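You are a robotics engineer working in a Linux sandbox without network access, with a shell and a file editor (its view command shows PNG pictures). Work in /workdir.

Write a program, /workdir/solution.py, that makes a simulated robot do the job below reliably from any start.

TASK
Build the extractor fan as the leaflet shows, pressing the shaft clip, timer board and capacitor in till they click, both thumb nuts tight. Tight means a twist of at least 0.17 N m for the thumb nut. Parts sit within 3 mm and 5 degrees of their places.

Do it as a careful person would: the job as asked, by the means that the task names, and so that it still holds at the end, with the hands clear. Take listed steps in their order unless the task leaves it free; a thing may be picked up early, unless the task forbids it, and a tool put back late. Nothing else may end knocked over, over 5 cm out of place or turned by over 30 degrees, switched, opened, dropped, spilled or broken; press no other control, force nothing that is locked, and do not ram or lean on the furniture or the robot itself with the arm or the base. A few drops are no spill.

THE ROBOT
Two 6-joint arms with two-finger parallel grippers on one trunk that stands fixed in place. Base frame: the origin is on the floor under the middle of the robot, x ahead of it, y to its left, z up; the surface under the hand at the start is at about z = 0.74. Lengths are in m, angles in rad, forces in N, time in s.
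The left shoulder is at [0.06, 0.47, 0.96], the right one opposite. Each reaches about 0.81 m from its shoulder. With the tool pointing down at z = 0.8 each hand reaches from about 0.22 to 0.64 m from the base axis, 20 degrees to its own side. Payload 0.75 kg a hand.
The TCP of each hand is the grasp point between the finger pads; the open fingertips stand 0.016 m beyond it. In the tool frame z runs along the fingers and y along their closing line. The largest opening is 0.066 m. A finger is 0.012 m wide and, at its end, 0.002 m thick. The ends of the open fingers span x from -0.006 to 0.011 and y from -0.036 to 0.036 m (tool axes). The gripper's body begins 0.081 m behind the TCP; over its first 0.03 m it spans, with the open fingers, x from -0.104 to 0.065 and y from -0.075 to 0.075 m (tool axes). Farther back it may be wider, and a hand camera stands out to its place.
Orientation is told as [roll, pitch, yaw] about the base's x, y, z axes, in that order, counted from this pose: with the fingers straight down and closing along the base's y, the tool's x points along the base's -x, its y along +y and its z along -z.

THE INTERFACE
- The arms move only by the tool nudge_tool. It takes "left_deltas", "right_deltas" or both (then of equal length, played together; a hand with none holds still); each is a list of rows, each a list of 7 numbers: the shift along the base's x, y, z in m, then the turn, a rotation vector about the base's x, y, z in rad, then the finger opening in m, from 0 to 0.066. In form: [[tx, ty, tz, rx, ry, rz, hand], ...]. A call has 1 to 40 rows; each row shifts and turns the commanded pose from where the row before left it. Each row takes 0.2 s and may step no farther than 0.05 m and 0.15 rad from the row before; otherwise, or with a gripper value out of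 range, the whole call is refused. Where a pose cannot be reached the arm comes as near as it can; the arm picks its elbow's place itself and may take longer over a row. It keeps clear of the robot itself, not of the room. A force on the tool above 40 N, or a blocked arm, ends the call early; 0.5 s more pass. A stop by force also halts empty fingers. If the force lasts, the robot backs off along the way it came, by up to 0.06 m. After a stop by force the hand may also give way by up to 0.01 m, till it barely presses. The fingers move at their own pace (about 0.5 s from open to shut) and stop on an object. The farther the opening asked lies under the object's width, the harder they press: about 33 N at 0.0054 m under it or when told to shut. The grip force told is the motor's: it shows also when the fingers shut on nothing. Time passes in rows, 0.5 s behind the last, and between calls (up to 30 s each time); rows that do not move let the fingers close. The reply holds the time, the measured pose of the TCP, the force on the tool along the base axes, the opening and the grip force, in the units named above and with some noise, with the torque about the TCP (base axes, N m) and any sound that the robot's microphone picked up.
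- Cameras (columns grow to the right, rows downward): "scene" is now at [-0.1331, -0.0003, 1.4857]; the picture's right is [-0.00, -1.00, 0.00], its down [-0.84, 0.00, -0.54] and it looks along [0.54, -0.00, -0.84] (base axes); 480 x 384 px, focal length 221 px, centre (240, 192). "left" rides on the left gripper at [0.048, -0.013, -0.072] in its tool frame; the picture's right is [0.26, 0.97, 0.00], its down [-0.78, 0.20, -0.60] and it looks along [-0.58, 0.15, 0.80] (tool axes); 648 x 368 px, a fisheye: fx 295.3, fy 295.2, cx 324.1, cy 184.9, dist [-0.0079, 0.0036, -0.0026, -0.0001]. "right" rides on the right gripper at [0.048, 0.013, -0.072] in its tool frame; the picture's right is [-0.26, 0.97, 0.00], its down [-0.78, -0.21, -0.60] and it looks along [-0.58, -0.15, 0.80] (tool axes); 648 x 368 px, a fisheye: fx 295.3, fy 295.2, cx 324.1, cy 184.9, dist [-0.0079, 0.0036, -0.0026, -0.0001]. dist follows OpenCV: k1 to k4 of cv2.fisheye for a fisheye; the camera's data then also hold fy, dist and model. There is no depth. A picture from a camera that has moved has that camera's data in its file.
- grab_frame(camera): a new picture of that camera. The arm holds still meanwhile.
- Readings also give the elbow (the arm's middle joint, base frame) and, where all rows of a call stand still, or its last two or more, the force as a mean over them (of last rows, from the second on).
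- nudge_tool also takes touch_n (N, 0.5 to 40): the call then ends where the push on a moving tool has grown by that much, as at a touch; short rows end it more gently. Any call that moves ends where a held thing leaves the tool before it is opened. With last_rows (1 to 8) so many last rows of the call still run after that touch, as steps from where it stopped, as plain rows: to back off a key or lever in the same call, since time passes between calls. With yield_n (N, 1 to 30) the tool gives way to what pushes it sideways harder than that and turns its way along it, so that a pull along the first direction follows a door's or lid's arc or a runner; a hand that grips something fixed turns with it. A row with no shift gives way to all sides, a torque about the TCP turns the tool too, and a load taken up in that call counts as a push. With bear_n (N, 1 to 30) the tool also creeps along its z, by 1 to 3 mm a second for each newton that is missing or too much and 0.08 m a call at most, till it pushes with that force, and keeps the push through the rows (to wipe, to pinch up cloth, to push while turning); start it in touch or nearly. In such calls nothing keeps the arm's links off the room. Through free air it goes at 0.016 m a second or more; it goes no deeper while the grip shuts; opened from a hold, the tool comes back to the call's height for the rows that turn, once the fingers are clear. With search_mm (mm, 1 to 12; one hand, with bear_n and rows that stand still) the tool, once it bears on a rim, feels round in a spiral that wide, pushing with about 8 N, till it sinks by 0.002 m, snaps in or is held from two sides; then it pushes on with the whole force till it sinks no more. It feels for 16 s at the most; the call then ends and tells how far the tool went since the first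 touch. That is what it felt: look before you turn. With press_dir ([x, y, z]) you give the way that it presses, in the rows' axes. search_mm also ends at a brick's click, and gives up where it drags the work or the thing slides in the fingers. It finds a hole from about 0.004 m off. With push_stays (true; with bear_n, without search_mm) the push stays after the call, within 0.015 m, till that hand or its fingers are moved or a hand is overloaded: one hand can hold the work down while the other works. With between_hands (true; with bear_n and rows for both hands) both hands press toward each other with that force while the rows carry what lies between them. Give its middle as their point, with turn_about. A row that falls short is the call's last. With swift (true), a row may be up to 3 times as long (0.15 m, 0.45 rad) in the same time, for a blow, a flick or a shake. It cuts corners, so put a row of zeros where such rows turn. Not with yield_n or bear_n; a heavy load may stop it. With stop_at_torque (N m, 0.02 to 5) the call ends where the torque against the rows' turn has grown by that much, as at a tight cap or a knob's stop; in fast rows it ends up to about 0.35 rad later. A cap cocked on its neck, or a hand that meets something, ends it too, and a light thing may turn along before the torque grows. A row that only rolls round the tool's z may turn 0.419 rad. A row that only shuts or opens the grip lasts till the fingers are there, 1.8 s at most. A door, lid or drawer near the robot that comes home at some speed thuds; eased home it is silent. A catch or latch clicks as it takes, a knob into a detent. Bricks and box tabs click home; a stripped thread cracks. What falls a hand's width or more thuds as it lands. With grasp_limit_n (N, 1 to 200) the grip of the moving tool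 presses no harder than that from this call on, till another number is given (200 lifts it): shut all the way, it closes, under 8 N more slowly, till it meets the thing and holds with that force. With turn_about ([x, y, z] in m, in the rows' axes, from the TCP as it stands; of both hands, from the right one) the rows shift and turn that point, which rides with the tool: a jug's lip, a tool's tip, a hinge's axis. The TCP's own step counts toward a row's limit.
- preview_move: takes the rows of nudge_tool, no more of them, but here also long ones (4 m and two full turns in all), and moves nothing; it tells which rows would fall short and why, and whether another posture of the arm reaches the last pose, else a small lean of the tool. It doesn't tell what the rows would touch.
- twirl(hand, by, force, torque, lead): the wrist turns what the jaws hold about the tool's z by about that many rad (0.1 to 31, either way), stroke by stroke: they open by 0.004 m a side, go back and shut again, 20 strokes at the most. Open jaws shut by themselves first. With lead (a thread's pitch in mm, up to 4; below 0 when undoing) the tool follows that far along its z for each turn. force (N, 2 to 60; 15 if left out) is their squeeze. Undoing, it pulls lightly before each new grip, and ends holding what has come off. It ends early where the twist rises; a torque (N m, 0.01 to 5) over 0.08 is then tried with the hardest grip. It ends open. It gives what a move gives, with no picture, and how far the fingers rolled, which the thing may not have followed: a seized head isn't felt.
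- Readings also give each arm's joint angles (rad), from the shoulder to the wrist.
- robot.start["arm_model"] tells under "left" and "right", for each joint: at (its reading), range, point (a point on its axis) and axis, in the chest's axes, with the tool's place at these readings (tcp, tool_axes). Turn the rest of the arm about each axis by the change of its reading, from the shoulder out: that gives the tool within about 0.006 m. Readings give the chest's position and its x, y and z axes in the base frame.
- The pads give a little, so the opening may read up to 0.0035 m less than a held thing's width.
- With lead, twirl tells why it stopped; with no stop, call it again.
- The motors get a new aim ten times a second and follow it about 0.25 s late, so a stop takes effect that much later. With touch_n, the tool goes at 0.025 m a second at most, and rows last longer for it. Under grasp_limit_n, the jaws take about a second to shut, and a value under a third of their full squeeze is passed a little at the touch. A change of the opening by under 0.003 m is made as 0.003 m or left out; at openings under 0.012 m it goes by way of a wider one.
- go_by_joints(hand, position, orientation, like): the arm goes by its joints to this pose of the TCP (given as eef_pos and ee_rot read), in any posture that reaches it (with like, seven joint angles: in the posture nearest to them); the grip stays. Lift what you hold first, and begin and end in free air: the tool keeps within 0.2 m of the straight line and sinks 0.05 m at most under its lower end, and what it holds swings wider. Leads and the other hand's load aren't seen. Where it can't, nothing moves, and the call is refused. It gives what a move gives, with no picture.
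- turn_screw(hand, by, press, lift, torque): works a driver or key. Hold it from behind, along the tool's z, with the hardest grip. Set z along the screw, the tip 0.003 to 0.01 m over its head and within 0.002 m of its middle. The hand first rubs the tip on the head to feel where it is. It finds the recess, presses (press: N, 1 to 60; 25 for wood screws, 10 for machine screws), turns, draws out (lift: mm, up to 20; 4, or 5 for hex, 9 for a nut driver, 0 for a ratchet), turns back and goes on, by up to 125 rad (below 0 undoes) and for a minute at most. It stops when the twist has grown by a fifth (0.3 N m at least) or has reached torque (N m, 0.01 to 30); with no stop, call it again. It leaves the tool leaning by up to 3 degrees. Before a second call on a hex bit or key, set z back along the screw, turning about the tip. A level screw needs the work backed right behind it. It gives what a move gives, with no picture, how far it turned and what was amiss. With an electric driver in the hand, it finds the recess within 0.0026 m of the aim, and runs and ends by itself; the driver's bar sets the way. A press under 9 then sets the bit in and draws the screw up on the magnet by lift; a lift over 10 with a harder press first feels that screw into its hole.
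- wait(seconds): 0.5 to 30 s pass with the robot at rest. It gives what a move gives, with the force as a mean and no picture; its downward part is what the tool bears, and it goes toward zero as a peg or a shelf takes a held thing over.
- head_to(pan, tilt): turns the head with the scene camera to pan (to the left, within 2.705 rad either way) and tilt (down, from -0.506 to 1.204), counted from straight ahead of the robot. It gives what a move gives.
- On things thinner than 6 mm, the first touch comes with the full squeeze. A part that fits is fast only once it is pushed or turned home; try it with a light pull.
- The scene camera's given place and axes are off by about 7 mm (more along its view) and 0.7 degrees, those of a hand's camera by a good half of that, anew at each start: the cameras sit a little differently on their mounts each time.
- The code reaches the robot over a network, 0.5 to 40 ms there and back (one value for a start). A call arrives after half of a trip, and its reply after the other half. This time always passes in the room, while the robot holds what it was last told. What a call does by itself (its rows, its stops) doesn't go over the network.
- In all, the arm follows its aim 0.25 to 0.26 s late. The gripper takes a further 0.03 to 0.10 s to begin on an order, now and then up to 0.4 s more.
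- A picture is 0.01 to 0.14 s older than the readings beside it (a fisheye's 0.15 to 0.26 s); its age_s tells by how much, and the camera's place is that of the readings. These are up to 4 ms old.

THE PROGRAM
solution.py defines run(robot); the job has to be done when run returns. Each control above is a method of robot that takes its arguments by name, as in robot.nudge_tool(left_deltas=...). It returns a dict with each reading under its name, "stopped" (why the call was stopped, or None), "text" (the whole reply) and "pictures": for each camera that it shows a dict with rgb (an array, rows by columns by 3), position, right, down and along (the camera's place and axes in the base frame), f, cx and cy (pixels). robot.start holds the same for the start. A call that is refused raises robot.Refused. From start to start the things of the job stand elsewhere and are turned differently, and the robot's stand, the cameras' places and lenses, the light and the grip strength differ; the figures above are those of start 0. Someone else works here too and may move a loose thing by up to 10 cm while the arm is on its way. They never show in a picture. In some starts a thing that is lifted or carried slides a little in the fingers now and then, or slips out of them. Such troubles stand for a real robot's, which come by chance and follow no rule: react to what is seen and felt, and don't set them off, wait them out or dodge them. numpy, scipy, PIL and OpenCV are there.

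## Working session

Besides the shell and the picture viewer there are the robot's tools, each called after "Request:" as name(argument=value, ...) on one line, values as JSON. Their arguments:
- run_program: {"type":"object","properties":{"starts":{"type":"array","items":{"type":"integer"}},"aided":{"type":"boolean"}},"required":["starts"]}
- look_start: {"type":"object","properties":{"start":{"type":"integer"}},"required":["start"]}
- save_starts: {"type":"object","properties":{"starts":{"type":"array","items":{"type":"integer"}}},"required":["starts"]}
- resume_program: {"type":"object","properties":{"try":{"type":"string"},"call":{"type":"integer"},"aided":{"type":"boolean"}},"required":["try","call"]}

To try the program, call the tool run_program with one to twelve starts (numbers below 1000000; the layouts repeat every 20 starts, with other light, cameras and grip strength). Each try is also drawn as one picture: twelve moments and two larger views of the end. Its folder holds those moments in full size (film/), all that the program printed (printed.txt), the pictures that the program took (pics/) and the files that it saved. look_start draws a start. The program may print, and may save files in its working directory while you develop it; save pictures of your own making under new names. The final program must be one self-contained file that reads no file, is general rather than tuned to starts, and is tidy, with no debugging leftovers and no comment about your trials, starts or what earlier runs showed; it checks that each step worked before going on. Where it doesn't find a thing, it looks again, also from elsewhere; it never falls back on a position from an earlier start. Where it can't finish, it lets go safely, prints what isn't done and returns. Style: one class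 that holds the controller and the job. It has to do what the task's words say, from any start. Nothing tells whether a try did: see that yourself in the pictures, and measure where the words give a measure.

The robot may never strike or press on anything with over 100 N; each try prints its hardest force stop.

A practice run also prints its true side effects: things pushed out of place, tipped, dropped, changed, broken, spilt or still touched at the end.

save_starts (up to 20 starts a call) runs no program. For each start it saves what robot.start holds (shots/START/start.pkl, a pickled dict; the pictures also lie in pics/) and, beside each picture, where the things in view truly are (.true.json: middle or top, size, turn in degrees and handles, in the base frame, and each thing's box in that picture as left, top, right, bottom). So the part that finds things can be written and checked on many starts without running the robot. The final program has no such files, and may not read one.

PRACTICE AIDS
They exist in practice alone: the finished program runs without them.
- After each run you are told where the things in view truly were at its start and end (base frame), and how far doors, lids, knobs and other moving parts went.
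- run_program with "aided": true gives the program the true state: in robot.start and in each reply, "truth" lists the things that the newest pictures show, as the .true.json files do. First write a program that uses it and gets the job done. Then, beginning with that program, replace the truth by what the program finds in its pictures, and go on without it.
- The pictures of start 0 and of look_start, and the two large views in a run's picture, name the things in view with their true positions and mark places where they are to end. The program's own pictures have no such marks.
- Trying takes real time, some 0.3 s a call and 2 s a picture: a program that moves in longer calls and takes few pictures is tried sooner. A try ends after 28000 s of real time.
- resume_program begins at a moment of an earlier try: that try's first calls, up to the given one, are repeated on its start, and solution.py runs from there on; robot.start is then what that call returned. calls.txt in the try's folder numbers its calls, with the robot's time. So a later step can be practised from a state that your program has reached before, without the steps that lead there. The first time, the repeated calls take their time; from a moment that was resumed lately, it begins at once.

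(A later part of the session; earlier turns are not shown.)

```bash
cd /workdir; cut -c1-200 runs/010_start12/out.txt | head -220
```

```text
[12 30s] ['board', 'capacitor', 'clip', 'cover', 'filter', 'flap', 'holder', 'housing', 'impeller', 'motor', 'mount', 'nut 1', 'nut 2', 'ring']
[28 74s] left [ -0.1   -2.38   0.87  -1.45 -21.36  49.56] [ 3.2  -0.03 -4.38] [-7.65  3.66  1.04] [389.67  77.61] [1.17 1.55 1.62 1.61 1.55 1.37 1.32 1.59]
[45 126s] right [-19.37  -0.26  -1.44  26.59  27.8   -8.46] [-1.85 -2.71  0.67] [-9.49  0.02  0.55] [386.17  74.8 ] [1.28 1.49 1.42 1.69 1.83 1.26 1.46 1.97 2.69 2.13 2.09 4.72 1.71 1.69 1.75 2.4 ]
[45 126s] ===== mount
[45 126s] route mount left 2.91 0.0 [390.34  53.2  743.  ] True
[48 136s] spot mount [ 3.1  -3.31 -0.55] [ 0.02  0.04 -0.01] found 66 match 0.59
[50 138s] spot mount [0.09 0.25 0.18] [ 0.03 -0.01 -0.  ] found 55 match 0.52
[57 146s] grip mount 4.6 16.7 [-0.04  0.06 -0.1   0.    0.    0.01]
[59 148s] hold mount [ 0.69  0.63 -0.28] [-0.47 -0.32  0.11] found 56 match 0.66
[61 155s] hold mount [-0.02  0.1   0.02] [-0.14 -0.3  -0.  ] found 61 match 0.72
[61 155s] spot housing [ 0.26 -0.    0.07] [ 0.14 -0.07  0.04] found 172 match 0.77
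[69 164s] hold mount [ 0.12  0.08 -0.58] [-0.31  0.67  0.02] found 51 match 0.60
[69 164s] spot housing [-0.24 -0.16  0.33] [-0.01 -0.03 -0.03] found 91 match 0.67
[78 174s] lower [ 1.34 -0.97 10.91] [0.42, -0.08, 0.59]
[79 176s] lower [ 1.34 -1.07  7.61] [-0.5, 0.82, 2.16]
[80 177s] lower [ 1.34 -0.87  6.71] [-2.0, 2.08, 5.27]
[81 179s] lower [ 1.84 -1.58  6.22] [-1.6, 2.49, 6.44]
[82 181s] lower [ 1.84 -1.68  6.12] [-1.96, 1.87, 5.63]
[83 182s] lower [ 2.03 -2.29  5.44] [-0.67, 1.18, 8.24]
[83 182s] inserted mount 3.44
[85 184s] bear 6.0 [ 0.15 -0.17  3.38] [0.92, -0.9, 0.92]
[86 185s] bear 6 [ 0.15 -0.17  3.38] [-0.18, 0.23, 0.73]
[87 187s] pressed mount 3.38 
[88 187s] hold mount [ 0.33  0.33 -1.03] [1.   1.68 0.12] found 30 match 0.36
[92 192s] spot housing [ 0.08 -0.51 -0.1 ] [-0.09 -0.02 -0.19] found 169 match 0.74
[92 192s] spot mount [ 0.22  0.89 -0.13] [0.18 0.09 0.01] found 61 match 0.46
[92 192s] seated mount [-22.34  -1.23   7.68] 2.05
[92 192s] TRUE mount [-22.69  -0.39  16.  ] -108 2 H (array([374.,  75., 782.]), 101.0)
[92 192s] ===== flap
[92 192s] FAILED there is no way to carry the flap
[92 192s] ===== motor
[92 192s] route motor left 1.79 0.0 [390.46  52.5  743.33] True
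[94 199s] spot motor [ 2.74 -4.13  0.21] [ 0.   -0.03 -0.  ] found 83 match 0.78
[98 203s] spot motor [-0.09  0.2   0.04] [-0. -0. -0.] found 77 match 0.75
[104 210s] grip motor 4.9 32.9 [ 0.56 -0.73 -0.48  0.    0.   -0.  ]
[106 212s] hold motor [ 0.52 -0.43  0.32] [ 0.19 -0.9   0.01] found 30 match 0.74
[108 216s] hold motor [-0.41  0.05  0.27] [-0.09 -1.55 -0.  ] found 21 match 0.55
[108 216s] spot housing [ 0.23  0.01 -0.15] [-0.05  0.03  0.17] found 182 match 0.75
[116 224s] hold motor [ 2.16 -0.45  0.95] [0.05 0.34 0.01] found 22 match 0.47
[116 224s] spot housing [ 0.26  0.21 -0.1 ] [ 0.01  0.01 -0.1 ] found 161 match 0.75
[125 234s] lower [-0.48  0.68 17.66] [-1.58, 1.53, -0.42]
[126 236s] lower [-0.57  1.18 13.27] [-0.32, 0.04, 0.29]
[127 237s] lower [-0.87  0.87  7.75] [-2.0, 2.12, -0.31]
[128 239s] lower [-0.56  0.96  1.88] [0.18, 0.12, 2.28]
[129 241s] lower [ 0.13 -0.35  1.8 ] [-2.27, 3.06, 3.83]
[130 242s] lower [ 0.33 -0.65  1.6 ] [-0.23, 0.08, 4.1]
[131 243s] lower [ 0.33 -0.65  1.6 ] [-0.33, -0.34, 4.25]
[132 245s] lower [ 0.33 -0.65  1.6 ] [-0.54, -0.31, 3.79]
[133 246s] lower [ 0.33 -0.65  1.6 ] [-0.2, -0.46, 3.36]
[134 247s] lower [ 0.33 -0.55  1.6 ] [-0.3, 0.1, 3.34]
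[135 249s] lower [ 0.33 -0.55  1.6 ] [-0.62, -0.18, 3.38]
[136 250s] lower [ 0.33 -0.55  1.6 ] [-0.69, 0.09, 3.55]
[137 251s] lower [ 0.43 -0.55  1.6 ] [-0.74, 0.37, 3.54]
[138 253s] lower [ 0.43 -0.55  1.6 ] [-0.5, -0.23, 3.15]
[139 254s] lower [ 0.43 -0.55  1.6 ] [0.31, -0.67, 6.45]
[139 254s] inserted motor -0.4
[141 255s] bear 4.0 [-0.37  0.35 -0.6 ] [2.95, -3.09, 1.48]
[142 257s] bear 8.0 [-0.66  0.76 -0.73] [-1.2, 1.72, 10.72]
[143 258s] bear 8 [-0.66  0.76 -0.83] [-1.96, 2.93, 12.0]
[144 260s] pressed motor -0.83 
[145 260s] hold motor [-1.24 -0.2  -2.39] [-1.73 -0.68 -0.1 ] found 31 match 0.69
[149 265s] spot housing [ 0.16 -0.97 -0.11] [-0.04 -0.11 -0.07] found 213 match 0.74
[149 265s] spot motor [-0.27  0.62  0.32] [-0.55  1.04 -0.01] found 79 match 0.75
[149 265s] seated motor [-21.59  -0.28   4.84] 0.89
[149 265s] TRUE motor [-21.7   -0.58  27.  ] 71 0 H (array([374.,  74., 782.]), 101.0)
[149 265s] ===== impeller
[149 265s] route impeller left 2.12 0.0 [391.29  52.18 765.02] True
[151 269s] spot impeller [-0.95 -1.21 -0.02] [-0.01 -0.01  0.  ] found 18 match 0.08
[151 269s] FAILED the impeller is not where it was
[151 269s] ===== clip
[151 269s] route clip right 6.35 0.6 [510. -60. 740.] False
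[154 279s] spot clip [ 0.46 -3.44 -1.16] [-0.01 -0.    0.  ] found 35 match 0.86
[158 282s] spot clip [0.22 0.83 0.15] [-0.   -0.01 -0.  ] found 37 match 0.91
[165 290s] grip clip 13.7 32.8 [-0.02 -2.07  0.21  0.01 -0.    0.  ]
[167 292s] hold clip [-0.54 -0.06 -0.41] [ 0.01 -0.31 -0.01] found 4 match 0.15
[169 295s] hold clip [-0.48 -0.02 -0.24] [ 0.01 -0.08  0.  ] found 4 match 0.13
[172 298s] lower [-1.04  0.04  2.53] [-2.64, -1.81, 0.9]
[173 300s] lower [0.5  0.63 1.84] [-3.22, -2.92, 4.72]
[175 303s] route clip right 2.52 0.2 [391.04  51.73 781.02] True
[177 307s] spot clip [ 3.03 -0.75 -0.49] [ 0.01 -0.01 -0.  ] found 32 match 0.78
[181 311s] spot clip [ 0.15  0.07 -0.68] [ 0.   -0.01 -0.  ] found 37 match 0.91
[188 318s] grip clip 13.7 32.7 [-0.29 -0.06  0.   -0.    0.   -0.  ]
[190 320s] hold clip [-0.06 -0.27  0.48] [ 0.1  -0.25 -0.02] found 20 match 0.97
[192 324s] hold clip [-0.14 -0.06  0.27] [-0.   -0.34  0.  ] found 21 match 0.98
[192 324s] spot housing [-0.46 -0.26  0.36] [ 0.16  0.08 -0.03] found 173 match 0.80
[200 333s] hold clip [ 0.14  0.03 -0.21] [-0.01  0.12  0.  ] found 20 match 0.94
[200 333s] spot housing [ 0.17  0.04 -0.1 ] [-0.05 -0.   -0.02] found 158 match 0.76
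[209 343s] lower [0.03 1.05 6.16] [-2.31, -3.61, 1.16]
[210 344s] lower [1.3  1.82 4.6 ] [2.81, 4.77, -0.98]
[211 346s] lower [1.15 1.92 2.17] [1.59, 2.06, 6.88]
[211 346s] inserted clip 0.17
[213 348s] bear 6.0 [0.15 0.55 0.26] [-0.08, -1.43, 7.2]
[214 349s] bear 12.0 [0.28 0.23 0.22] [3.1, 5.19, 7.42]
[215 351s]   !! nudge_tool None ['heard: snap']
[215 351s] bear 18.0 [ 0.57  0.24 -1.26] [0.34, 0.7, 19.91]
[216 352s] bear 24.0 [ 0.57  0.23 -1.26] [2.11, 2.28, 21.55]
[217 354s] bear 24 [ 0.57  0.23 -1.26] [1.68, 1.45, 21.41]
[218 355s] pressed clip -1.26 
[219 355s] hold clip [-0.1   0.04 -0.07] [-0.21 -0.3   0.04] found 20 match 0.94
[223 360s] spot housing [-0.96 -1.12 -0.07] [ 0.03  0.05 -0.07] found 224 match 0.82
[223 360s] spot clip [0.71 0.65 0.11] [ 0.13 -0.1  -0.  ] found 31 match 0.74
[223 360s] seated clip [-21.88  -0.74  40.44] 0.56
[223 360s] TRUE clip [-22.69  -0.39  48.  ] -255 0 H (array([373.,  73., 782.]), 101.0)
[223 360s] ===== capacitor
[223 360s] route capacitor right 13.78 0.35 [ 553.5  -396.62  752.5 ] False
[225 368s] spot capacitor [-0.13 -4.64  1.3 ] [-0.04  0.   -0.46] found 105 match 0.78
[229 372s] spot capacitor [-0.24 -0.21  0.03] [-0.03  0.    0.09] found 103 match 0.80
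[236 379s] grip capacitor 23.6 32.7 [ 0.43  0.57 -0.85 -0.    0.   -0.  ]
[238 381s] hold capacitor [-0.33  0.6   0.47] [-0.27 -1.1   0.56] found 67 match 0.73
[240 389s] hold capacitor [-0.05 -0.01  0.06] [ 0.03 -0.29 -0.08] found 68 match 0.74
[243 393s] lower [0.98 0.63 4.22] [0.57, 0.17, 2.99]
[244 394s] lower [0.97 0.69 4.3 ] [-0.9, 0.03, 5.33]
[246 398s] route capacitor right 10.58 0.79 [ 480. -420.  740.] False
[248 404s] spot capacitor [ 2.72 -0.09  0.1 ] [ 0.11 -0.06 -0.2 ] found 98 match 0.86
[252 407s] spot capacitor [0.71 0.81 0.44] [-0.06  0.04 -0.09] found 115 match 0.77
[256 411s] grip capacitor 23.6 32.4 [ 0.48 -0.08  0.37 -0.    0.   -0.01]
[258 414s] hold capacitor [-0.56 -0.1  -0.04] [-0.14  0.24 -0.14] found 71 match 0.60
[260 420s] hold capacitor [ 0.38 -0.04 -0.22] [-0.05  0.05 -0.05] found 72 match 0.61
[263 424s] lower [-1.58 -0.13  2.33] [-2.6, 0.07, 0.55]
[264 426s] lower [-0.58 -0.16  2.14] [-2.26, -0.8, 5.83]
[266 429s] route capacitor right 5.48 0.0 [240. -60. 740.] False
[268 434s] spot capacitor [-0.79 -0.12 -1.02] [-0.05 -0.21 -0.  ] found 111 match 0.74
[272 437s] spot capacitor [ 0.35  0.21 -0.1 ] [-0.05 -0.12 -0.  ] found 114 match 0.76
[278 444s] grip capacitor 23.6 33.3 [-0.39  0.39 -0.48 -0.   -0.   -0.  ]
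[280 446s] hold capacitor [-0.22  0.1   0.2 ] [0.1 0.4 0. ] found 86 match 0.72
[282 452s] hold capacitor [-0.03  0.02 -0.01] [0.01 0.05 0.  ] found 86 match 0.72
[285 456s] lower [0.28 0.48 3.23] [0.15, 0.54, 0.74]
[286 457s] lower [-0.02 -0.11  0.94] [-0.07, -0.54, 2.56]
[287 459s] lower [0.3  0.38 0.92] [-0.54, -1.26, 6.39]
[289 462s] route capacitor left 2.86 0.0 [349.1  126.22 743.22] True
[292 472s] spot capacitor [ 0.34  0.83 -1.88] [-0.03 -0.12  0.  ] found 99 match 0.66
[296 476s] spot capacitor [ 0.71 -1.43  0.47] [ 0.05 -0.02  0.  ] found 101 match 0.67
[303 484s] grip capacitor 23.2 33.2 [ 1.02 -0.5   0.54  0.   -0.   -0.  ]
[305 486s] hold capacitor [ 0.32 -0.22  0.14] [-0.05 -0.58  0.01] found 69 match 0.62
[307 490s] hold capacitor [-0.14  0.   -0.45] [0.12 0.53 0.  ] found 57 match 0.52
[307 490s] spot housing [ 0.11 -0.   -0.19] [-0.12 -0.14 -0.05] found 212 match 0.79
[315 498s] hold capacitor [ 0.32 -0.02 -0.63] [ 0.1  -0.05  0.  ] found 62 match 0.55
[315 498s] spot housing [-0.11  0.21  0.12] [ 0.01 -0.03 -0.04] found 153 match 0.76
[324 508s] lower [-0.8  -0.63 19.05] [-0.09, -0.01, 0.52]
[325 510s] lower [-0.09 -0.34 15.24] [-0.56, 0.06, 0.79]
[326 512s] lower [ 0.21 -0.45 10.57] [0.74, -0.01, 0.08]
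[327 514s] lower [ 0.12 -0.65  6.27] [-0.98, 0.91, 0.78]
[328 515s] lower [ 0.22 -1.16  3.07] [-1.1, 1.39, 3.0]
[329 517s] lower [ 0.61 -1.46  2.89] [-1.33, 2.24, 13.11]
[329 517s] inserted capacitor 0.89
[331 518s] bear 6.0 [ 0.22 -1.06  0.97] [-0.86, 1.12, 6.87]
[332 520s] bear 12.0 [ 0.21 -1.07  0.97] [0.27, 0.91, 10.92]
[333 521s] bear 18.0 [ 0.31 -0.87  0.96] [0.04, 0.32, 18.89]
[334 523s] bear 24.0 [ 0.31 -0.77  0.97] [2.51, -2.09, 20.73]
[335 524s] bear 24 [ 0.31 -0.87  0.95] [-0.25, 0.99, 23.39]
[336 526s] pressed capacitor 0.95 
[337 526s] hold capacitor [ 0.1  -0.09  0.68] [ 0.02 -0.19  0.  ] found 51 match 0.44
[341 530s] spot housing [ 0.49 -1.43 -0.07] [0.   0.04 0.1 ] found 223 match 0.74
[341 530s] spot capacitor [-0.05  1.29  0.18] [-0.21 -0.51  0.  ] found 103 match 0.68
[341 530s] seated capacitor [59.34 25.61  3.36] 0.97
[341 530s] TRUE capacitor [59.93 26.34 31.  ] -25 180 H (array([374.,  71., 782.]), 101.0)
[341 530s] ===== board
[341 530s] route board left 7.22 0.6 [408.63 136.   746.11] True
[343 534s] spot board [ 1.62 -2.79  0.13] [ 0.52 -1.26 -0.5 ] found 59 match 0.78
[347 538s] spot board [ 0.09  0.   -0.04] [ 0.02 -0.07  0.04] found 58 match 0.80
[354 545s] grip board 0.8 32.8 [ 0.66 -0.32  0.83  0.    0.   -0.  ]
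[356 548s] hold board [-0.3  -0.09 -0.03] [ 0.26 -0.46 -0.33] found 38 match 0.87
[358 553s] hold board [0.16 0.01 0.07] [ 0.08 -0.53 -0.06] found 35 match 0.82
[358 553s] spot housing [-0.01 -0.18  0.3 ] [-0.08  0.11 -0.01] found 291 match 0.87
[365 560s] hold board [-0.17 -0.03 -0.04] [-0.02  0.16 -0.05] found 27 match 0.75
[365 560s] spot housing [ 0.15  0.09 -0.04] [-0.   -0.05  0.1 ] found 196 match 0.84
[371 567s] lower [-1.64  0.81 11.77] [-1.32, 0.68, 0.75]
[372 569s] lower [-0.02  0.2   8.3 ] [-3.28, 1.88, 1.35]
[373 570s] lower [ 0.7  -0.5   3.71] [-1.73, 1.35, 1.14]
[374 572s] lower [ 0.91 -0.69  3.52] [-2.02, 2.61, 5.82]
[374 572s] inserted board 1.52
[376 574s] bear 6.0 [ 0.8  -0.5   1.41] [-1.69, 1.17, 8.01]
[377 575s] bear 12.0 [ 0.9  -0.39  1.21] [0.12, 0.11, 14.21]
[378 577s]   !! nudge_tool None ['heard: snap']
[378 577s] bear 18.0 [ 1.5  -0.6   0.41] [-0.07, 2.0, 22.62]
[379 578s] bear 24.0 [ 1.43 -0.49  0.34] [3.09, -0.87, 22.03]
[380 580s] bear 24 [ 1.72 -0.59  0.34] [-2.82, 3.79, 29.59]
[381 581s] pressed board 0.34 
[382 581s] hold board [ 0.08  0.06 -0.04] [ 0.48 -0.34 -0.23] found 15 match 0.76
[386 586s] spot housing [ 1.51 -0.73 -0.01] [-0.03  0.02 -0.48] found 266 match 0.85
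[386 586s] spot board [-1.34  0.88  0.74] [-0.08 -0.34  1.17] found 44 match 0.67
[386 586s] seated board [ 59.96 -34.92   6.94] 0.63
[386 586s] TRUE board [ 65.36 -34.82  35.  ] 0 0 H (array([375.,  71., 782.]), 101.0)
[386 586s] ===== ring
[386 586s] route ring left 2.11 0.0 [391.74  48.25 791.03] True
[388 593s] spot ring [ 3.67 -4.45  0.87] [-0.02 -0.07  0.02] found 112 match 0.85
[392 597s] spot ring [0.04 0.26 0.06] [-0.04 -0.07  0.  ] found 107 match 0.87
[399 605s] grip ring 50.9 18.5 [-0.12  0.13 -1.09  0.   -0.   -0.  ]
[401 607s] hold ring [ 0.78  0.36 -0.33] [0.   0.21 0.  ] found 106 match 0.89
[403 612s] hold ring [-0.03 -0.    0.06] [ 0.09 -0.11 -0.  ] found 73 match 0.62
[403 612s] spot housing [ 0.29  1.01 -0.28] [ 0.03  0.03 -0.11] found 121 match 0.80
[411 621s] hold ring [-0.   -0.02  0.04] [-0.06 -0.17 -0.  ] found 78 match 0.66
[411 621s] spot housing [0.21 0.08 0.15] [-0.02 -0.09  0.01] found 137 match 0.81
[420 631s] lower [ 0.06 -0.85  6.83] [-0.29, 0.09, 0.38]
[421 633s] lower [ 0.86 -1.06  3.95] [-1.07, 0.91, 1.97]
[422 634s] lower [ 1.15 -1.96  3.17] [0.19, 0.67, 7.54]
[422 634s] inserted ring 1.17
[424 636s] bear 3.0 [-0.03 -0.25  0.24] [2.25, -3.09, -0.71]
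[425 638s] bear 3 [-0.03 -0.25 -0.16] [-0.44, 0.08, 1.83]
[426 639s] pressed ring -0.16 
[427 639s] hold ring [0.02 0.   0.03] [0.14 0.08 0.  ] found 60 match 0.59
[431 644s] spot housing [ 0.18 -1.02 -0.03] [-0.03  0.07  0.08] found 190 match 0.87
[431 644s] spot ring [-0.04  0.72 -0.59] [-0.02  0.59 -0.  ] found 77 match 0.76
[431 644s] seated ring [-21.79   0.02  49.81] 0.68
[431 644s] TRUE ring [-21.51   0.4   57.  ] -151 0 H (array([376.,  70., 782.]), 101.0)
[431 644s] ===== filter
[431 644s] route filter right 3.94 0.2 [392.35  48.52 793.16] True
[434 655s] spot filter [-2.95 -1.97  0.85] [-0.03 -0.01  0.  ] found 114 match 0.79
[437 657s] spot filter [-0.06  0.1   0.41] [-0.07 -0.04  0.  ] found 109 match 0.76
[444 665s] grip filter 55.9 18.4 [-0.73 -1.07  0.16  0.01 -0.   -0.  ]
[446 667s] hold filter [-0.32 -0.94  0.33] [-0.26  0.31  0.02] found 94 match 0.71
[448 673s] hold filter [ 0.03 -0.05  0.06] [ 0.13  0.03 -0.03] found 90 match 0.67
[448 673s] spot housing [-0.75  0.53 -0.13] [0.21 0.06 0.11] found 146 match 0.89
[456 681s] hold filter [-0.04 -0.03  0.11] [ 0.15 -0.09 -0.03] found 88 match 0.66
[456 681s] spot housing [ 0.45 -1.02  0.22] [-0.07 -0.03 -0.16] found 147 match 0.89
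[465 691s] lower [-0.29  0.19 13.81] [0.18, 0.23, 0.76]
[466 693s] lower [-1.2  -1.    9.04] [-0.73, -1.63, 0.15]
[467 695s] lower [-0.16 -0.43  5.91] [-1.33, -2.14, 0.68]
[468 697s] lower [-0.66 -0.43  1.84] [-1.33, -2.5, 0.71]
[469 698s] lower [0.08 0.46 1.6 ] [0.48, 1.48, 7.95]
```

```bash
cd /workdir && ls && wc -l src/*.py dev/*.py
```

```text
build.py
cal12.pkl
cal16.pkl
cal17.pkl
cams1.pkl
cams2.pkl
core.py
dev
dv.py
hfit.py
lay.py
lib0.py
pfit.py
pics
runs
shots
show.py
solution.py
src
start0
t1.py
t10.py
t11.py
t12.py
t13.py
t14.py
t15.py
t16.py
t17.py
t18.py
t19.py
t2.py
t20.py
t3.py
t4.py
t5.py
t6.py
t7.py
t8.py
t9.py
trk0.py
truth.py
vis0.py
  216 src/a_geom.py
  168 src/b_shapes.py
  127 src/c_fit.py
   75 src/cc_parts.py
  256 src/d_robot.py
  250 src/e_handle.py
   30 dev/base0.py
   37 dev/e1.py
   24 dev/e2.py
    9 dev/e3.py
   72 dev/hooks.py
   32 dev/kin.py
 1296 total
```

```bash
cd /workdir && cat src/a_geom.py
```

```text
"""Builds the extractor fan. All lengths are in mm and all poses are 4x4 matrices in the base frame."""
from functools import cache

import cv2
import numpy as np
from scipy.optimize import least_squares
from scipy.sparse.csgraph import dijkstra
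from scipy.spatial import ConvexHull
from scipy.spatial.transform import Rotation

TABLE = 740.0
HANDS = ("left", "right")
OTHER = {"left": "right", "right": "left"}
SHOULDER = {"left": np.array([60.0, 470.0]), "right": np.array([60.0, -470.0])}
SHOULDER_HEIGHT, UPPER_ARM, ELBOW_OFFSET, FOREARM, HAND_LENGTH, REACH = 960.0, 305.8, 0.196, 300.0, 199.8, 598.0
TOOL_DOWN = np.diag([-1.0, 1.0, -1.0, 1.0])
JOINTS = [0, 1, 3, 4, 5, 6]
STIFFNESS = np.array([200.0, 200.0, 260.0, 55.0, 55.0, 55.0]) * 1000
OPEN = 66.0
TIP = 16.0
inv = np.linalg.inv
norm = np.linalg.norm


# ---------------------------------------------------------------- geometry

def pose(shift=(0, 0, 0), turn=(0, 0, 0)):
    """The pose that turns by a rotation vector and then shifts."""
    matrix = np.eye(4)
    matrix[:3, :3] = cv2.Rodrigues(np.array(turn, float))[0]
    matrix[:3, 3] = shift
    return matrix


def flat(x, y, yaw=0.0, z=TABLE):
    return pose((x, y, z), (0, 0, yaw))


def raised(matrix, height):
    return pose((0, 0, height)) @ matrix


def turn_of(matrix):
    return Rotation.from_matrix(matrix[:3, :3]).as_rotvec()


def twist_of(matrix):
    return np.r_[matrix[:3, 3], turn_of(matrix)]


def yaw_of(matrix):
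    return np.arctan2(matrix[1, 0], matrix[0, 0])


def tilt_of(matrix):
    return np.arccos(np.clip(matrix[2, 2], -1, 1))


def apply(matrix, points):
    return np.asarray(points, float) @ matrix[:3, :3].T + matrix[:3, 3]


def wrap(angle):
    return (angle + np.pi) % (2 * np.pi) - np.pi


def between(first, second, share):
    """The pose a share of the way from the first to the second."""
    matrix = pose(turn=share * turn_of(second @ inv(first))) @ first
    matrix[:3, 3] = first[:3, 3] + share * (second[:3, 3] - first[:3, 3])
    return matrix


def straight(start, end, pace):
    """Poses along a straight line, no more than pace apart."""
    count = int(max(norm(end[:3, 3] - start[:3, 3]) / pace, norm(turn_of(end @ inv(start))) / 0.1)) + 1
    return [between(start, end, (i + 1) / count) for i in range(count)]


def lean_of(tool):
    return np.arccos(np.clip(-tool[..., 2, 2], -1, 1))


def heading_of(tool):
    return np.arctan2(-tool[0, 1], tool[1, 1])


def tool_at(point, heading, lean=0.0):
    """A tool pose whose camera looks toward heading and whose fingers lean that way."""
    return pose(point, (0, 0, heading)) @ pose(turn=(0, -lean, 0)) @ TOOL_DOWN


def bearing(hand, point):
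    away = np.asarray(point)[:2] - SHOULDER[hand]
    return np.arctan2(away[1], away[0])


def span(hand, point):
    return norm(np.asarray(point)[:2] - SHOULDER[hand])


def postures(hand, tools):
    """The elbow-up joint angles for many tool poses, and how far the wrist is then from the shoulder."""
    side = 1 if hand == "left" else -1
    x, y, z = (tools[:, :3, 3] - HAND_LENGTH * tools[:, :3, 2] - np.r_[SHOULDER[hand], SHOULDER_HEIGHT]).T
    swing, slope, far = np.arctan2(y, x), np.arctan2(np.hypot(x, y), z), norm([x, y, z], axis=0)
    upper, lower = (np.arccos(np.clip((a * a + far * far - b * b) / (2 * a * far), -1, 1))
                    for a, b in ((UPPER_ARM, FOREARM), (FOREARM, UPPER_ARM)))
    forearm = Rotation.from_euler("ZY", np.c_[swing, slope + lower]).as_matrix()
    wrist = forearm.transpose(0, 2, 1) @ tools[:, :3, :3]
    return np.c_[-side * swing, slope - upper - ELBOW_OFFSET, upper + lower + ELBOW_OFFSET,
                 -side * np.arctan2(wrist[:, 1, 2], wrist[:, 0, 2]), np.arccos(wrist[:, 2, 2].clip(-1, 1)),
                 -side * np.arctan2(wrist[:, 2, 1], -wrist[:, 2, 0])], far


def strain(hand, tools):
    """How awkward tool poses are for an arm; infinite where it can't take them safely."""
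    joints, far = postures(hand, tools)
    swing, shoulder, elbow, roll, pitch, spin = joints.T
    fine = (far < REACH) & (np.abs(swing) < 1.9) & (shoulder > -0.7) & (shoulder < 1.17) & (elbow < 2.6) \
        & (np.abs(roll) < 1.3) & (pitch > 0.25) & (pitch < 2.08) & (np.abs(spin) < 2.9)
    cost = ((far - 570).clip(0) / 28) ** 2 + 0.03 * spin ** 2 + 2 * (np.abs(spin) - 2.4).clip(0) + 0.3 * roll ** 2 \
        + 2 * (0.6 - pitch).clip(0)
    return np.where(fine, cost, np.inf)


def within_reach(hand, tool):
    """The pose, drawn toward the shoulder if the arm is too short for it."""
    away = tool[:3, 3] - HAND_LENGTH * tool[:3, 2] - np.r_[SHOULDER[hand], SHOULDER_HEIGHT]
    excess = norm(away[:2]) - np.sqrt((REACH - 1) ** 2 - away[2] ** 2)
    return pose(np.r_[-max(excess, 0) * away[:2] / norm(away[:2]), 0]) @ tool


def circle(radius, z=0.0, centre=(0, 0), count=16, start=0.0, end=360.0):
    angle = np.radians(start + (np.arange(count) + 0.5) / count * (end - start))
    return np.c_[centre[0] + radius * np.cos(angle), centre[1] + radius * np.sin(angle), np.full(count, z)]


def corners(xs, ys, zs):
    return np.array([(x, y, z) for x in xs for y in ys for z in zs], float)


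def solid(*points):
    """The convex hull of the points: its bounding planes and its corners."""
    hull = ConvexHull(np.vstack(points))
    return np.unique(np.round(hull.equations, 5), axis=0), hull.points[hull.vertices]


def box(xs, ys, zs):
    return solid(corners(xs, ys, zs))


def drum(radius, low, high, centre=(0, 0)):
    return solid(circle(radius, low, centre, 20), circle(radius, high, centre, 20))


def tube(inner, outer, low, high, centre=(0, 0), start=0, end=360):
    return [solid(*[circle(r, z, centre, 2, a - 7.5, a + 22.5) for r in (inner, outer) for z in (low, high)])
            for a in range(start, end, 15)]


def hidden(points, eye, solids, margin=-0.4):
    """Which points have one of the solids between them and the eye."""
    covered = np.zeros(len(points), bool)
    for planes, _ in solids:
        here = points @ planes[:, :3].T + planes[:, 3] - margin
        slope = (eye - points) @ planes[:, :3].T + 1e-9
        cross = -here / slope
        enter = np.where(slope < 0, cross, 0).max(1).clip(0)
        leave = np.where(slope > 0, cross, 1).min(1).clip(None, 1)
        covered |= enter < leave
    return covered


# ---------------------------------------------------------------- pictures

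def project(lens, points):
    """Pixels of points given in the axes of a fisheye camera."""
    fx, fy, cx, cy, k1, k2, k3, k4 = lens
    radius = np.hypot(points[..., 0], points[..., 1]) + 1e-9
    angle = np.arctan2(radius, points[..., 2])
    square = angle * angle
    scale = angle * (1 + square * (k1 + square * (k2 + square * (k3 + square * k4)))) / radius
    return np.stack([fx * scale * points[..., 0] + cx, fy * scale * points[..., 1] + cy], -1)


def rays(lens, pixels):
    fx, fy, cx, cy, k1, k2, k3, k4 = lens
    x, y = (pixels[..., 0] - cx) / fx, (pixels[..., 1] - cy) / fy
    bent = angle = np.hypot(x, y) + 1e-9
    for _ in range(4):
        square = angle * angle
        angle = bent / (1 + square * (k1 + square * (k2 + square * (k3 + square * k4))))
    return np.stack([np.sin(angle) * x / bent, np.sin(angle) * y / bent, np.cos(angle)], -1)


def sample(image, pixels):
    count = pixels.size // 2
    grid = np.zeros((count + -count % 1024, 2), np.float32)
    grid[:count] = pixels.reshape(-1, 2)
    values = cv2.remap(image, grid.reshape(-1, 1024, 2), None, cv2.INTER_LINEAR, borderMode=cv2.BORDER_REPLICATE)
    return values.reshape((-1,) + image.shape[2:])[:count].reshape(pixels.shape[:-1] + image.shape[2:])


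def in_frame(lens, pixels, border=4):
    u, v = pixels[..., 0], pixels[..., 1]
    inside = (u > border) & (u < 647 - border) & (v > border) & (v < 367 - border)
    return inside & (np.hypot(u - lens[2], v - lens[3]) < 316 - border)


def features(rgb):
    """Brightness and two colour contrasts; edges are looked for in these."""
    red, green, blue = cv2.split(np.sqrt(rgb.astype(np.float32) + 6) * 22)
    colour = cv2.GaussianBlur(cv2.merge([red - blue, green - (red + blue) / 2]), (0, 0), 0.7)
    return np.dstack([(red + green + blue) / 3, colour * 1.2])
```

```bash
cd /workdir && cat src/b_shapes.py
```

```text
# ---------------------------------------------------------------- models of the parts
# An edge is a row: point, tangent, a vector across it, kind. A BAR is a bright strip and a SLOT a dark one,
# that vector being the half width. A STEP is a change of any sort. The other kinds tell how the picture
# changes along the vector: it gets brighter, darker, or takes on a colour.
BAR, SLOT, STEP, RISE, FALL, RED, GREEN, BLUE, ORANGE = range(9)
CONTRAST = np.array([(1, 0, 0), (-1, 0, 0), (0, 0, 0), (1, 0, 0), (-1, 0, 0),
                     (0, 0.3, -1), (0, -0.3, 1), (0, -1, 0), (0, 1, 0.5)])
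UP = np.array([0.0, 0.0, 1.0])


def line(start, end, across=UP, kind=STEP, pitch=3.0):
    start, end = np.array(start, float), np.array(end, float)
    count = max(2, int(norm(end - start) / pitch))
    points = start + np.outer((np.arange(count) + 0.5) / count, end - start)
    return np.c_[points, np.tile(np.r_[(end - start) / norm(end - start), across, kind], (count, 1))]


def arc(radius, z, across=-1.0, kind=STEP, centre=(0, 0), count=48, start=0, end=360):
    out = circle(1, 0, (0, 0), count, start, end)
    points = circle(radius, z, centre, count, start, end)
    return np.c_[points, -out[:, 1], out[:, 0], out[:, 2], out * across, np.full(count, kind)]


def frame(x, y, z, across=-1.0, kind=STEP, pitch=3.0):
    return np.vstack([line((3 - x, s * y, z), (x - 3, s * y, z), (0, s * across, 0), kind, pitch) for s in (-1, 1)]
                     + [line((s * x, 3 - y, z), (s * x, y - 3, z), (s * across, 0, 0), kind, pitch) for s in (-1, 1)])


def creases(edges, face):
    """Edges between a face and the side that their vector points away from; they count where they are an outline."""
    return np.c_[edges, np.tile(face, (len(edges), 1))]


def plate(border, face, kind, pitch=1.5):
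    """The creases of a flat plate; face is half its thickness and the border runs clockwise about it."""
    face, rows = np.array(face, float), []
    for start, end in border:
        inward = np.cross(np.subtract(end, start), face)
        for side in (-face, face):
            rows.append(creases(line(start + side, end + side, inward / norm(inward), kind, pitch), side / norm(side)))
    return np.vstack(rows)


def model(edges=(), solids=(), drums=(), outlines=()):
    """A shape: its edges, what hides them, upright drums (radius, low, high, kind) and creases."""
    outlines = list(outlines)
    for radius, low, high, kind in drums:
        count = int(np.clip(4 * radius, 12, 64))
        outlines += [creases(arc(radius, z, -1, kind, count=count), face) for z, face in ((low, -UP), (high, UP))]
    return {"edges": np.vstack([np.zeros((0, 10)), *edges]), "solids": list(solids), "drums": list(drums),
            "creases": np.vstack([np.zeros((0, 13)), *outlines])}


def outline(shape, eye):
    """The edges of a shape together with its outline as it looks from the eye."""
    rows = shape["creases"].copy()
    sight = eye - rows[:, :3]
    rim = ((sight * rows[:, 6:9]).sum(1) < 0) != ((sight * rows[:, 10:]).sum(1) > 0)
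    rows[:, 6:9] -= rows[:, 10:]
    edges = [shape["edges"], rows[rim, :10]]
    for radius, low, high, kind in shape["drums"]:
        if norm(eye[:2]) > 1.1 * radius:
            for side in (-1, 1):
                angle = np.arctan2(eye[1], eye[0]) + side * np.arccos(radius / norm(eye[:2]))
                out = np.array([np.cos(angle), np.sin(angle), 0])
                edges.append(line(radius * out + (low + 1) * UP, radius * out + (high - 1) * UP, -out, kind, 1.5))
    return np.vstack(edges)


AXIS = (-22.0, 0.0)
SOCKET = (60.0, 26.0)
STUDS = ((75.0, 60.0), (-75.0, -60.0))

RIM = [frame(88.75, 73.75, 52, 1.25, BAR), arc(55.7, 56.3, 1.1, BAR, AXIS, 80, -178, 88),
       line((-74.3, 3, 50.3), (-74.3, 70, 50.3), (1.25, 0, 0), BAR),
       line((-23.5, 60, 50.3), (-23.5, 70, 50.3), (1.25, 0, 0), BAR),
       line((-69, 98.1, 43.3), (-28, 98.1, 43.3), (0, -1, 0), RISE),
       line((-72, 78, 43.3), (-72, 95, 43.3), (1, 0, 0), RISE),
       line((-25.1, 78, 43.3), (-25.1, 95, 43.3), (-1, 0, 0), RISE),
       *[arc(5.5, 69.6, -1, RISE, stud, 12) for stud in STUDS]]
FITTINGS = [arc(51.5, 51, 1.5, BAR, AXIS, 40, -178, 88), arc(25, 11.4, 1.1, BAR, AXIS, 40),
            arc(14.7, 20.3, 1, BAR, SOCKET, 24), line((65.6, -8, 18.8), (65.6, -58, 18.8), (1, 0, 0), RISE),
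            line((52, -8, 5), (52, -58, 5), (-1, 0, 0), RISE), line((54, -4.1, 18.8), (65, -4.1, 18.8), (0, 1, 0), RISE)]
WALLS = [*[box((-90, 90), (s * 72.5, s * 75), (0, 52)) for s in (-1, 1)],
         *[box((s * 87.5, s * 90), (-75, 75), (0, 52)) for s in (-1, 1)],
         *tube(53.7, 57, 0, 56.3, AXIS, -180, 90), *tube(50.5, 54, 0, 50.5, AXIS, -180, 90),
         box((-75.6, -73), (0, 73), (0, 50.3)), box((-24.8, -22.2), (52, 73), (0, 50.3)),
         *[drum(5.5, 0, 69.6, stud) for stud in STUDS], *[drum(3, 69, 84, stud) for stud in STUDS],
         box((-72, -25), (75, 98), (0, 43.3))]
SLOTS = [(a, b, 9.5 * row) for a, b in ((-62, -24.3), (-20, 20), (24.3, 62)) for row in range(-6, 7)
         if a != -20 or abs(row) > 2]
FLAP_BORDER = [((22.7, 0, 2), (22.7, 0, 44)), ((22.7, 0, 44.5), (17.5, 0, 44.5)), ((15.7, 0, 46), (13.4, 0, 58)),
               ((9, 0, 62), (-9, 0, 62)), ((-13.4, 0, 58), (-15.7, 0, 46)), ((-17.5, 0, 44.5), (-22.7, 0, 44.5)),
               ((-22.7, 0, 44), (-22.7, 0, 2))]
BOARD_BORDER = [((0, -25, 1), (0, -25, 58)), ((0, -25, 58), (0, 25, 58)), ((0, 25, 58), (0, 25, 1))]

SHAPES = {
    "housing": model(RIM + FITTINGS, WALLS),
    "mount": model([arc(19, 0, 1, FALL), arc(19, 17.3, 1, RISE, count=24)], tube(19, 23, 0, 17.3), [(23, 0, 17.3, FALL)]),
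    "motor": model([arc(18, 20.4), arc(7, 21.3, -1, ORANGE, count=24)], [drum(18, 0, 20.4), drum(3, 0, 46)],
                   [(2.9, 23, 45.8, STEP)]),
    "impeller": model([arc(38.2, 21, -1, STEP, count=64), arc(35.5, 21, 1, RISE), arc(8, 16, -1, RISE, count=24),
                       arc(3.1, 16, 1, RISE, count=12)], [drum(8, 0, 16), *tube(31, 37, 0, 20), drum(38, 0, 2)],
                      [(38.2, 0, 21, BLUE)]),
    "clip": model([], [drum(7.4, 0, 12)], [(7.4, 0, 11.7, RED)]),
    "capacitor": model([arc(11, 54, 1, RISE, count=32)], [drum(12.5, 0, 54)], [(12.7, 0, 54, STEP)]),
    "ring": model([arc(53.2, 2.4, count=64), arc(24.95, 14, 1.2, BAR), arc(23.75, 0)],
                  [*tube(23.8, 26.1, 0, 14), *tube(24, 53, 0, 2.4)]),
    "filter": model([arc(26.5, 14, -1, RISE, count=64)], [drum(29, 0, 14)], [(29, 0, 14, FALL)]),
    "nut": model([arc(12.2, 14, -1, RISE), arc(2.4, 14, 1, RISE, count=12)], [drum(12, 0, 14)]),
    "flap": model([], [box((-22.7, 22.7), (-1.5, 1.5), (0, 44.5)), box((-13, 13), (-1.5, 1.5), (0, 62))],
                  outlines=[plate(FLAP_BORDER, (0, 1.5, 0), ORANGE)]),
    "board": model([], [box((-0.8, 0.8), (-25, 25), (0, 58)), box((0, 12), (-21, -3), (18, 30)),
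                        box((0, 8), (4, 20), (18, 36))], outlines=[plate(BOARD_BORDER, (0.8, 0, 0), GREEN)]),
    "cover": model([frame(92.8, 77.8, 26.3, -1, RISE, 4), *[arc(2.8, 26.3, 1, RISE, stud, 10) for stud in STUDS],
                    *[line((a + 2, y, 26.3), (b - 2, y, 26.3), (0, 1.8, 0), SLOT, 8) for a, b, y in SLOTS],
                    *[line((x, y - 1, 26.3), (x, y + 1, 26.3), (side, 0, 0), RISE)
                      for a, b, y in SLOTS for x, side in ((a, -1), (b, 1))]],
                   [box((-93, 93), (-78, 78), (0, 26.3)), drum(17.2, 0, 41)]),
    "holder": model([frame(40, 45, 10)], [box((-40, 40), (-45, 45), (0, 10)), box((-19, 19), (-30, -15), (0, 24)),
                                          box((-19, 19), (15, 32), (0, 24))]),
}

FINGER = [np.vstack([corners((-3, 7), (0, 1.5), (16,)), corners((-27, 17), (3, 22), (-36,))]),
          np.vstack([corners((-27, 17), (3, 22), (-33,)), corners((-35, 26), (4, 25), (-44, -70))])]


FINGER_SKIN = np.array([(x, y, z) for z in range(16, -72, -4) for y in np.linspace(0, min(2.5 + 0.37 * (16 - z), 26), 3)
                        for x in np.linspace(max(-4 - 0.45 * (16 - z), -36), min(8 + 0.25 * (16 - z), 27), 5)])
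HAND_SKIN = np.vstack([corners(np.linspace(-104, 65, 12), np.linspace(-75, 75, 11), (-81,)),
                       corners(np.linspace(-104, 65, 12), (-75, 75), (-96, -111)),
                       corners((-110, 65), np.linspace(-75, 75, 11), (-96, -111)), corners((45, 60), (-25, 0, 25), (-68,)),
                       *[circle(50, z) for z in range(-130, -260, -25)]])


def fingers(width):
    return [solid((piece + (0, width / 2, 0)) * (1, side, 1)) for piece in FINGER for side in (-1, 1)]


def finger_skin(width):
    return np.vstack([(FINGER_SKIN + (0, width / 2, 0)) * (1, side, 1) for side in (-1, 1)])


# ---------------------------------------------------------------- the room as a map of heights

CELL = 2.0


def relief(things):
    """Heights over a grid on the table, from pairs of a place and solids."""
    heights = np.full((1000, 500), TABLE, np.float32)
    for points in sorted((apply(place, s[1]) for place, solids in things for s in solids), key=lambda p: p[:, 2].max()):
        cells = np.round((points[:, :2] + (0, 1000)) / CELL * 16).astype(np.int32)
        cv2.fillConvexPoly(heights, cv2.convexHull(cells), float(points[:, 2].max()), shift=4)
    return heights


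def widened(heights, margin):
    size = 2 * int(round(margin / CELL)) + 1
    return cv2.dilate(heights, cv2.getStructuringElement(cv2.MORPH_ELLIPSE if size < 12 else cv2.MORPH_RECT, (size, size)))


def headroom(heights, points):
    """How far the lowest of the points is above the map."""
    cells = np.round((points[..., :2] + (0, 1000)) / CELL).astype(int)
    return (points[..., 2] - heights[cells[..., 1].clip(0, 999), cells[..., 0].clip(0, 499)]).min(-1)
```

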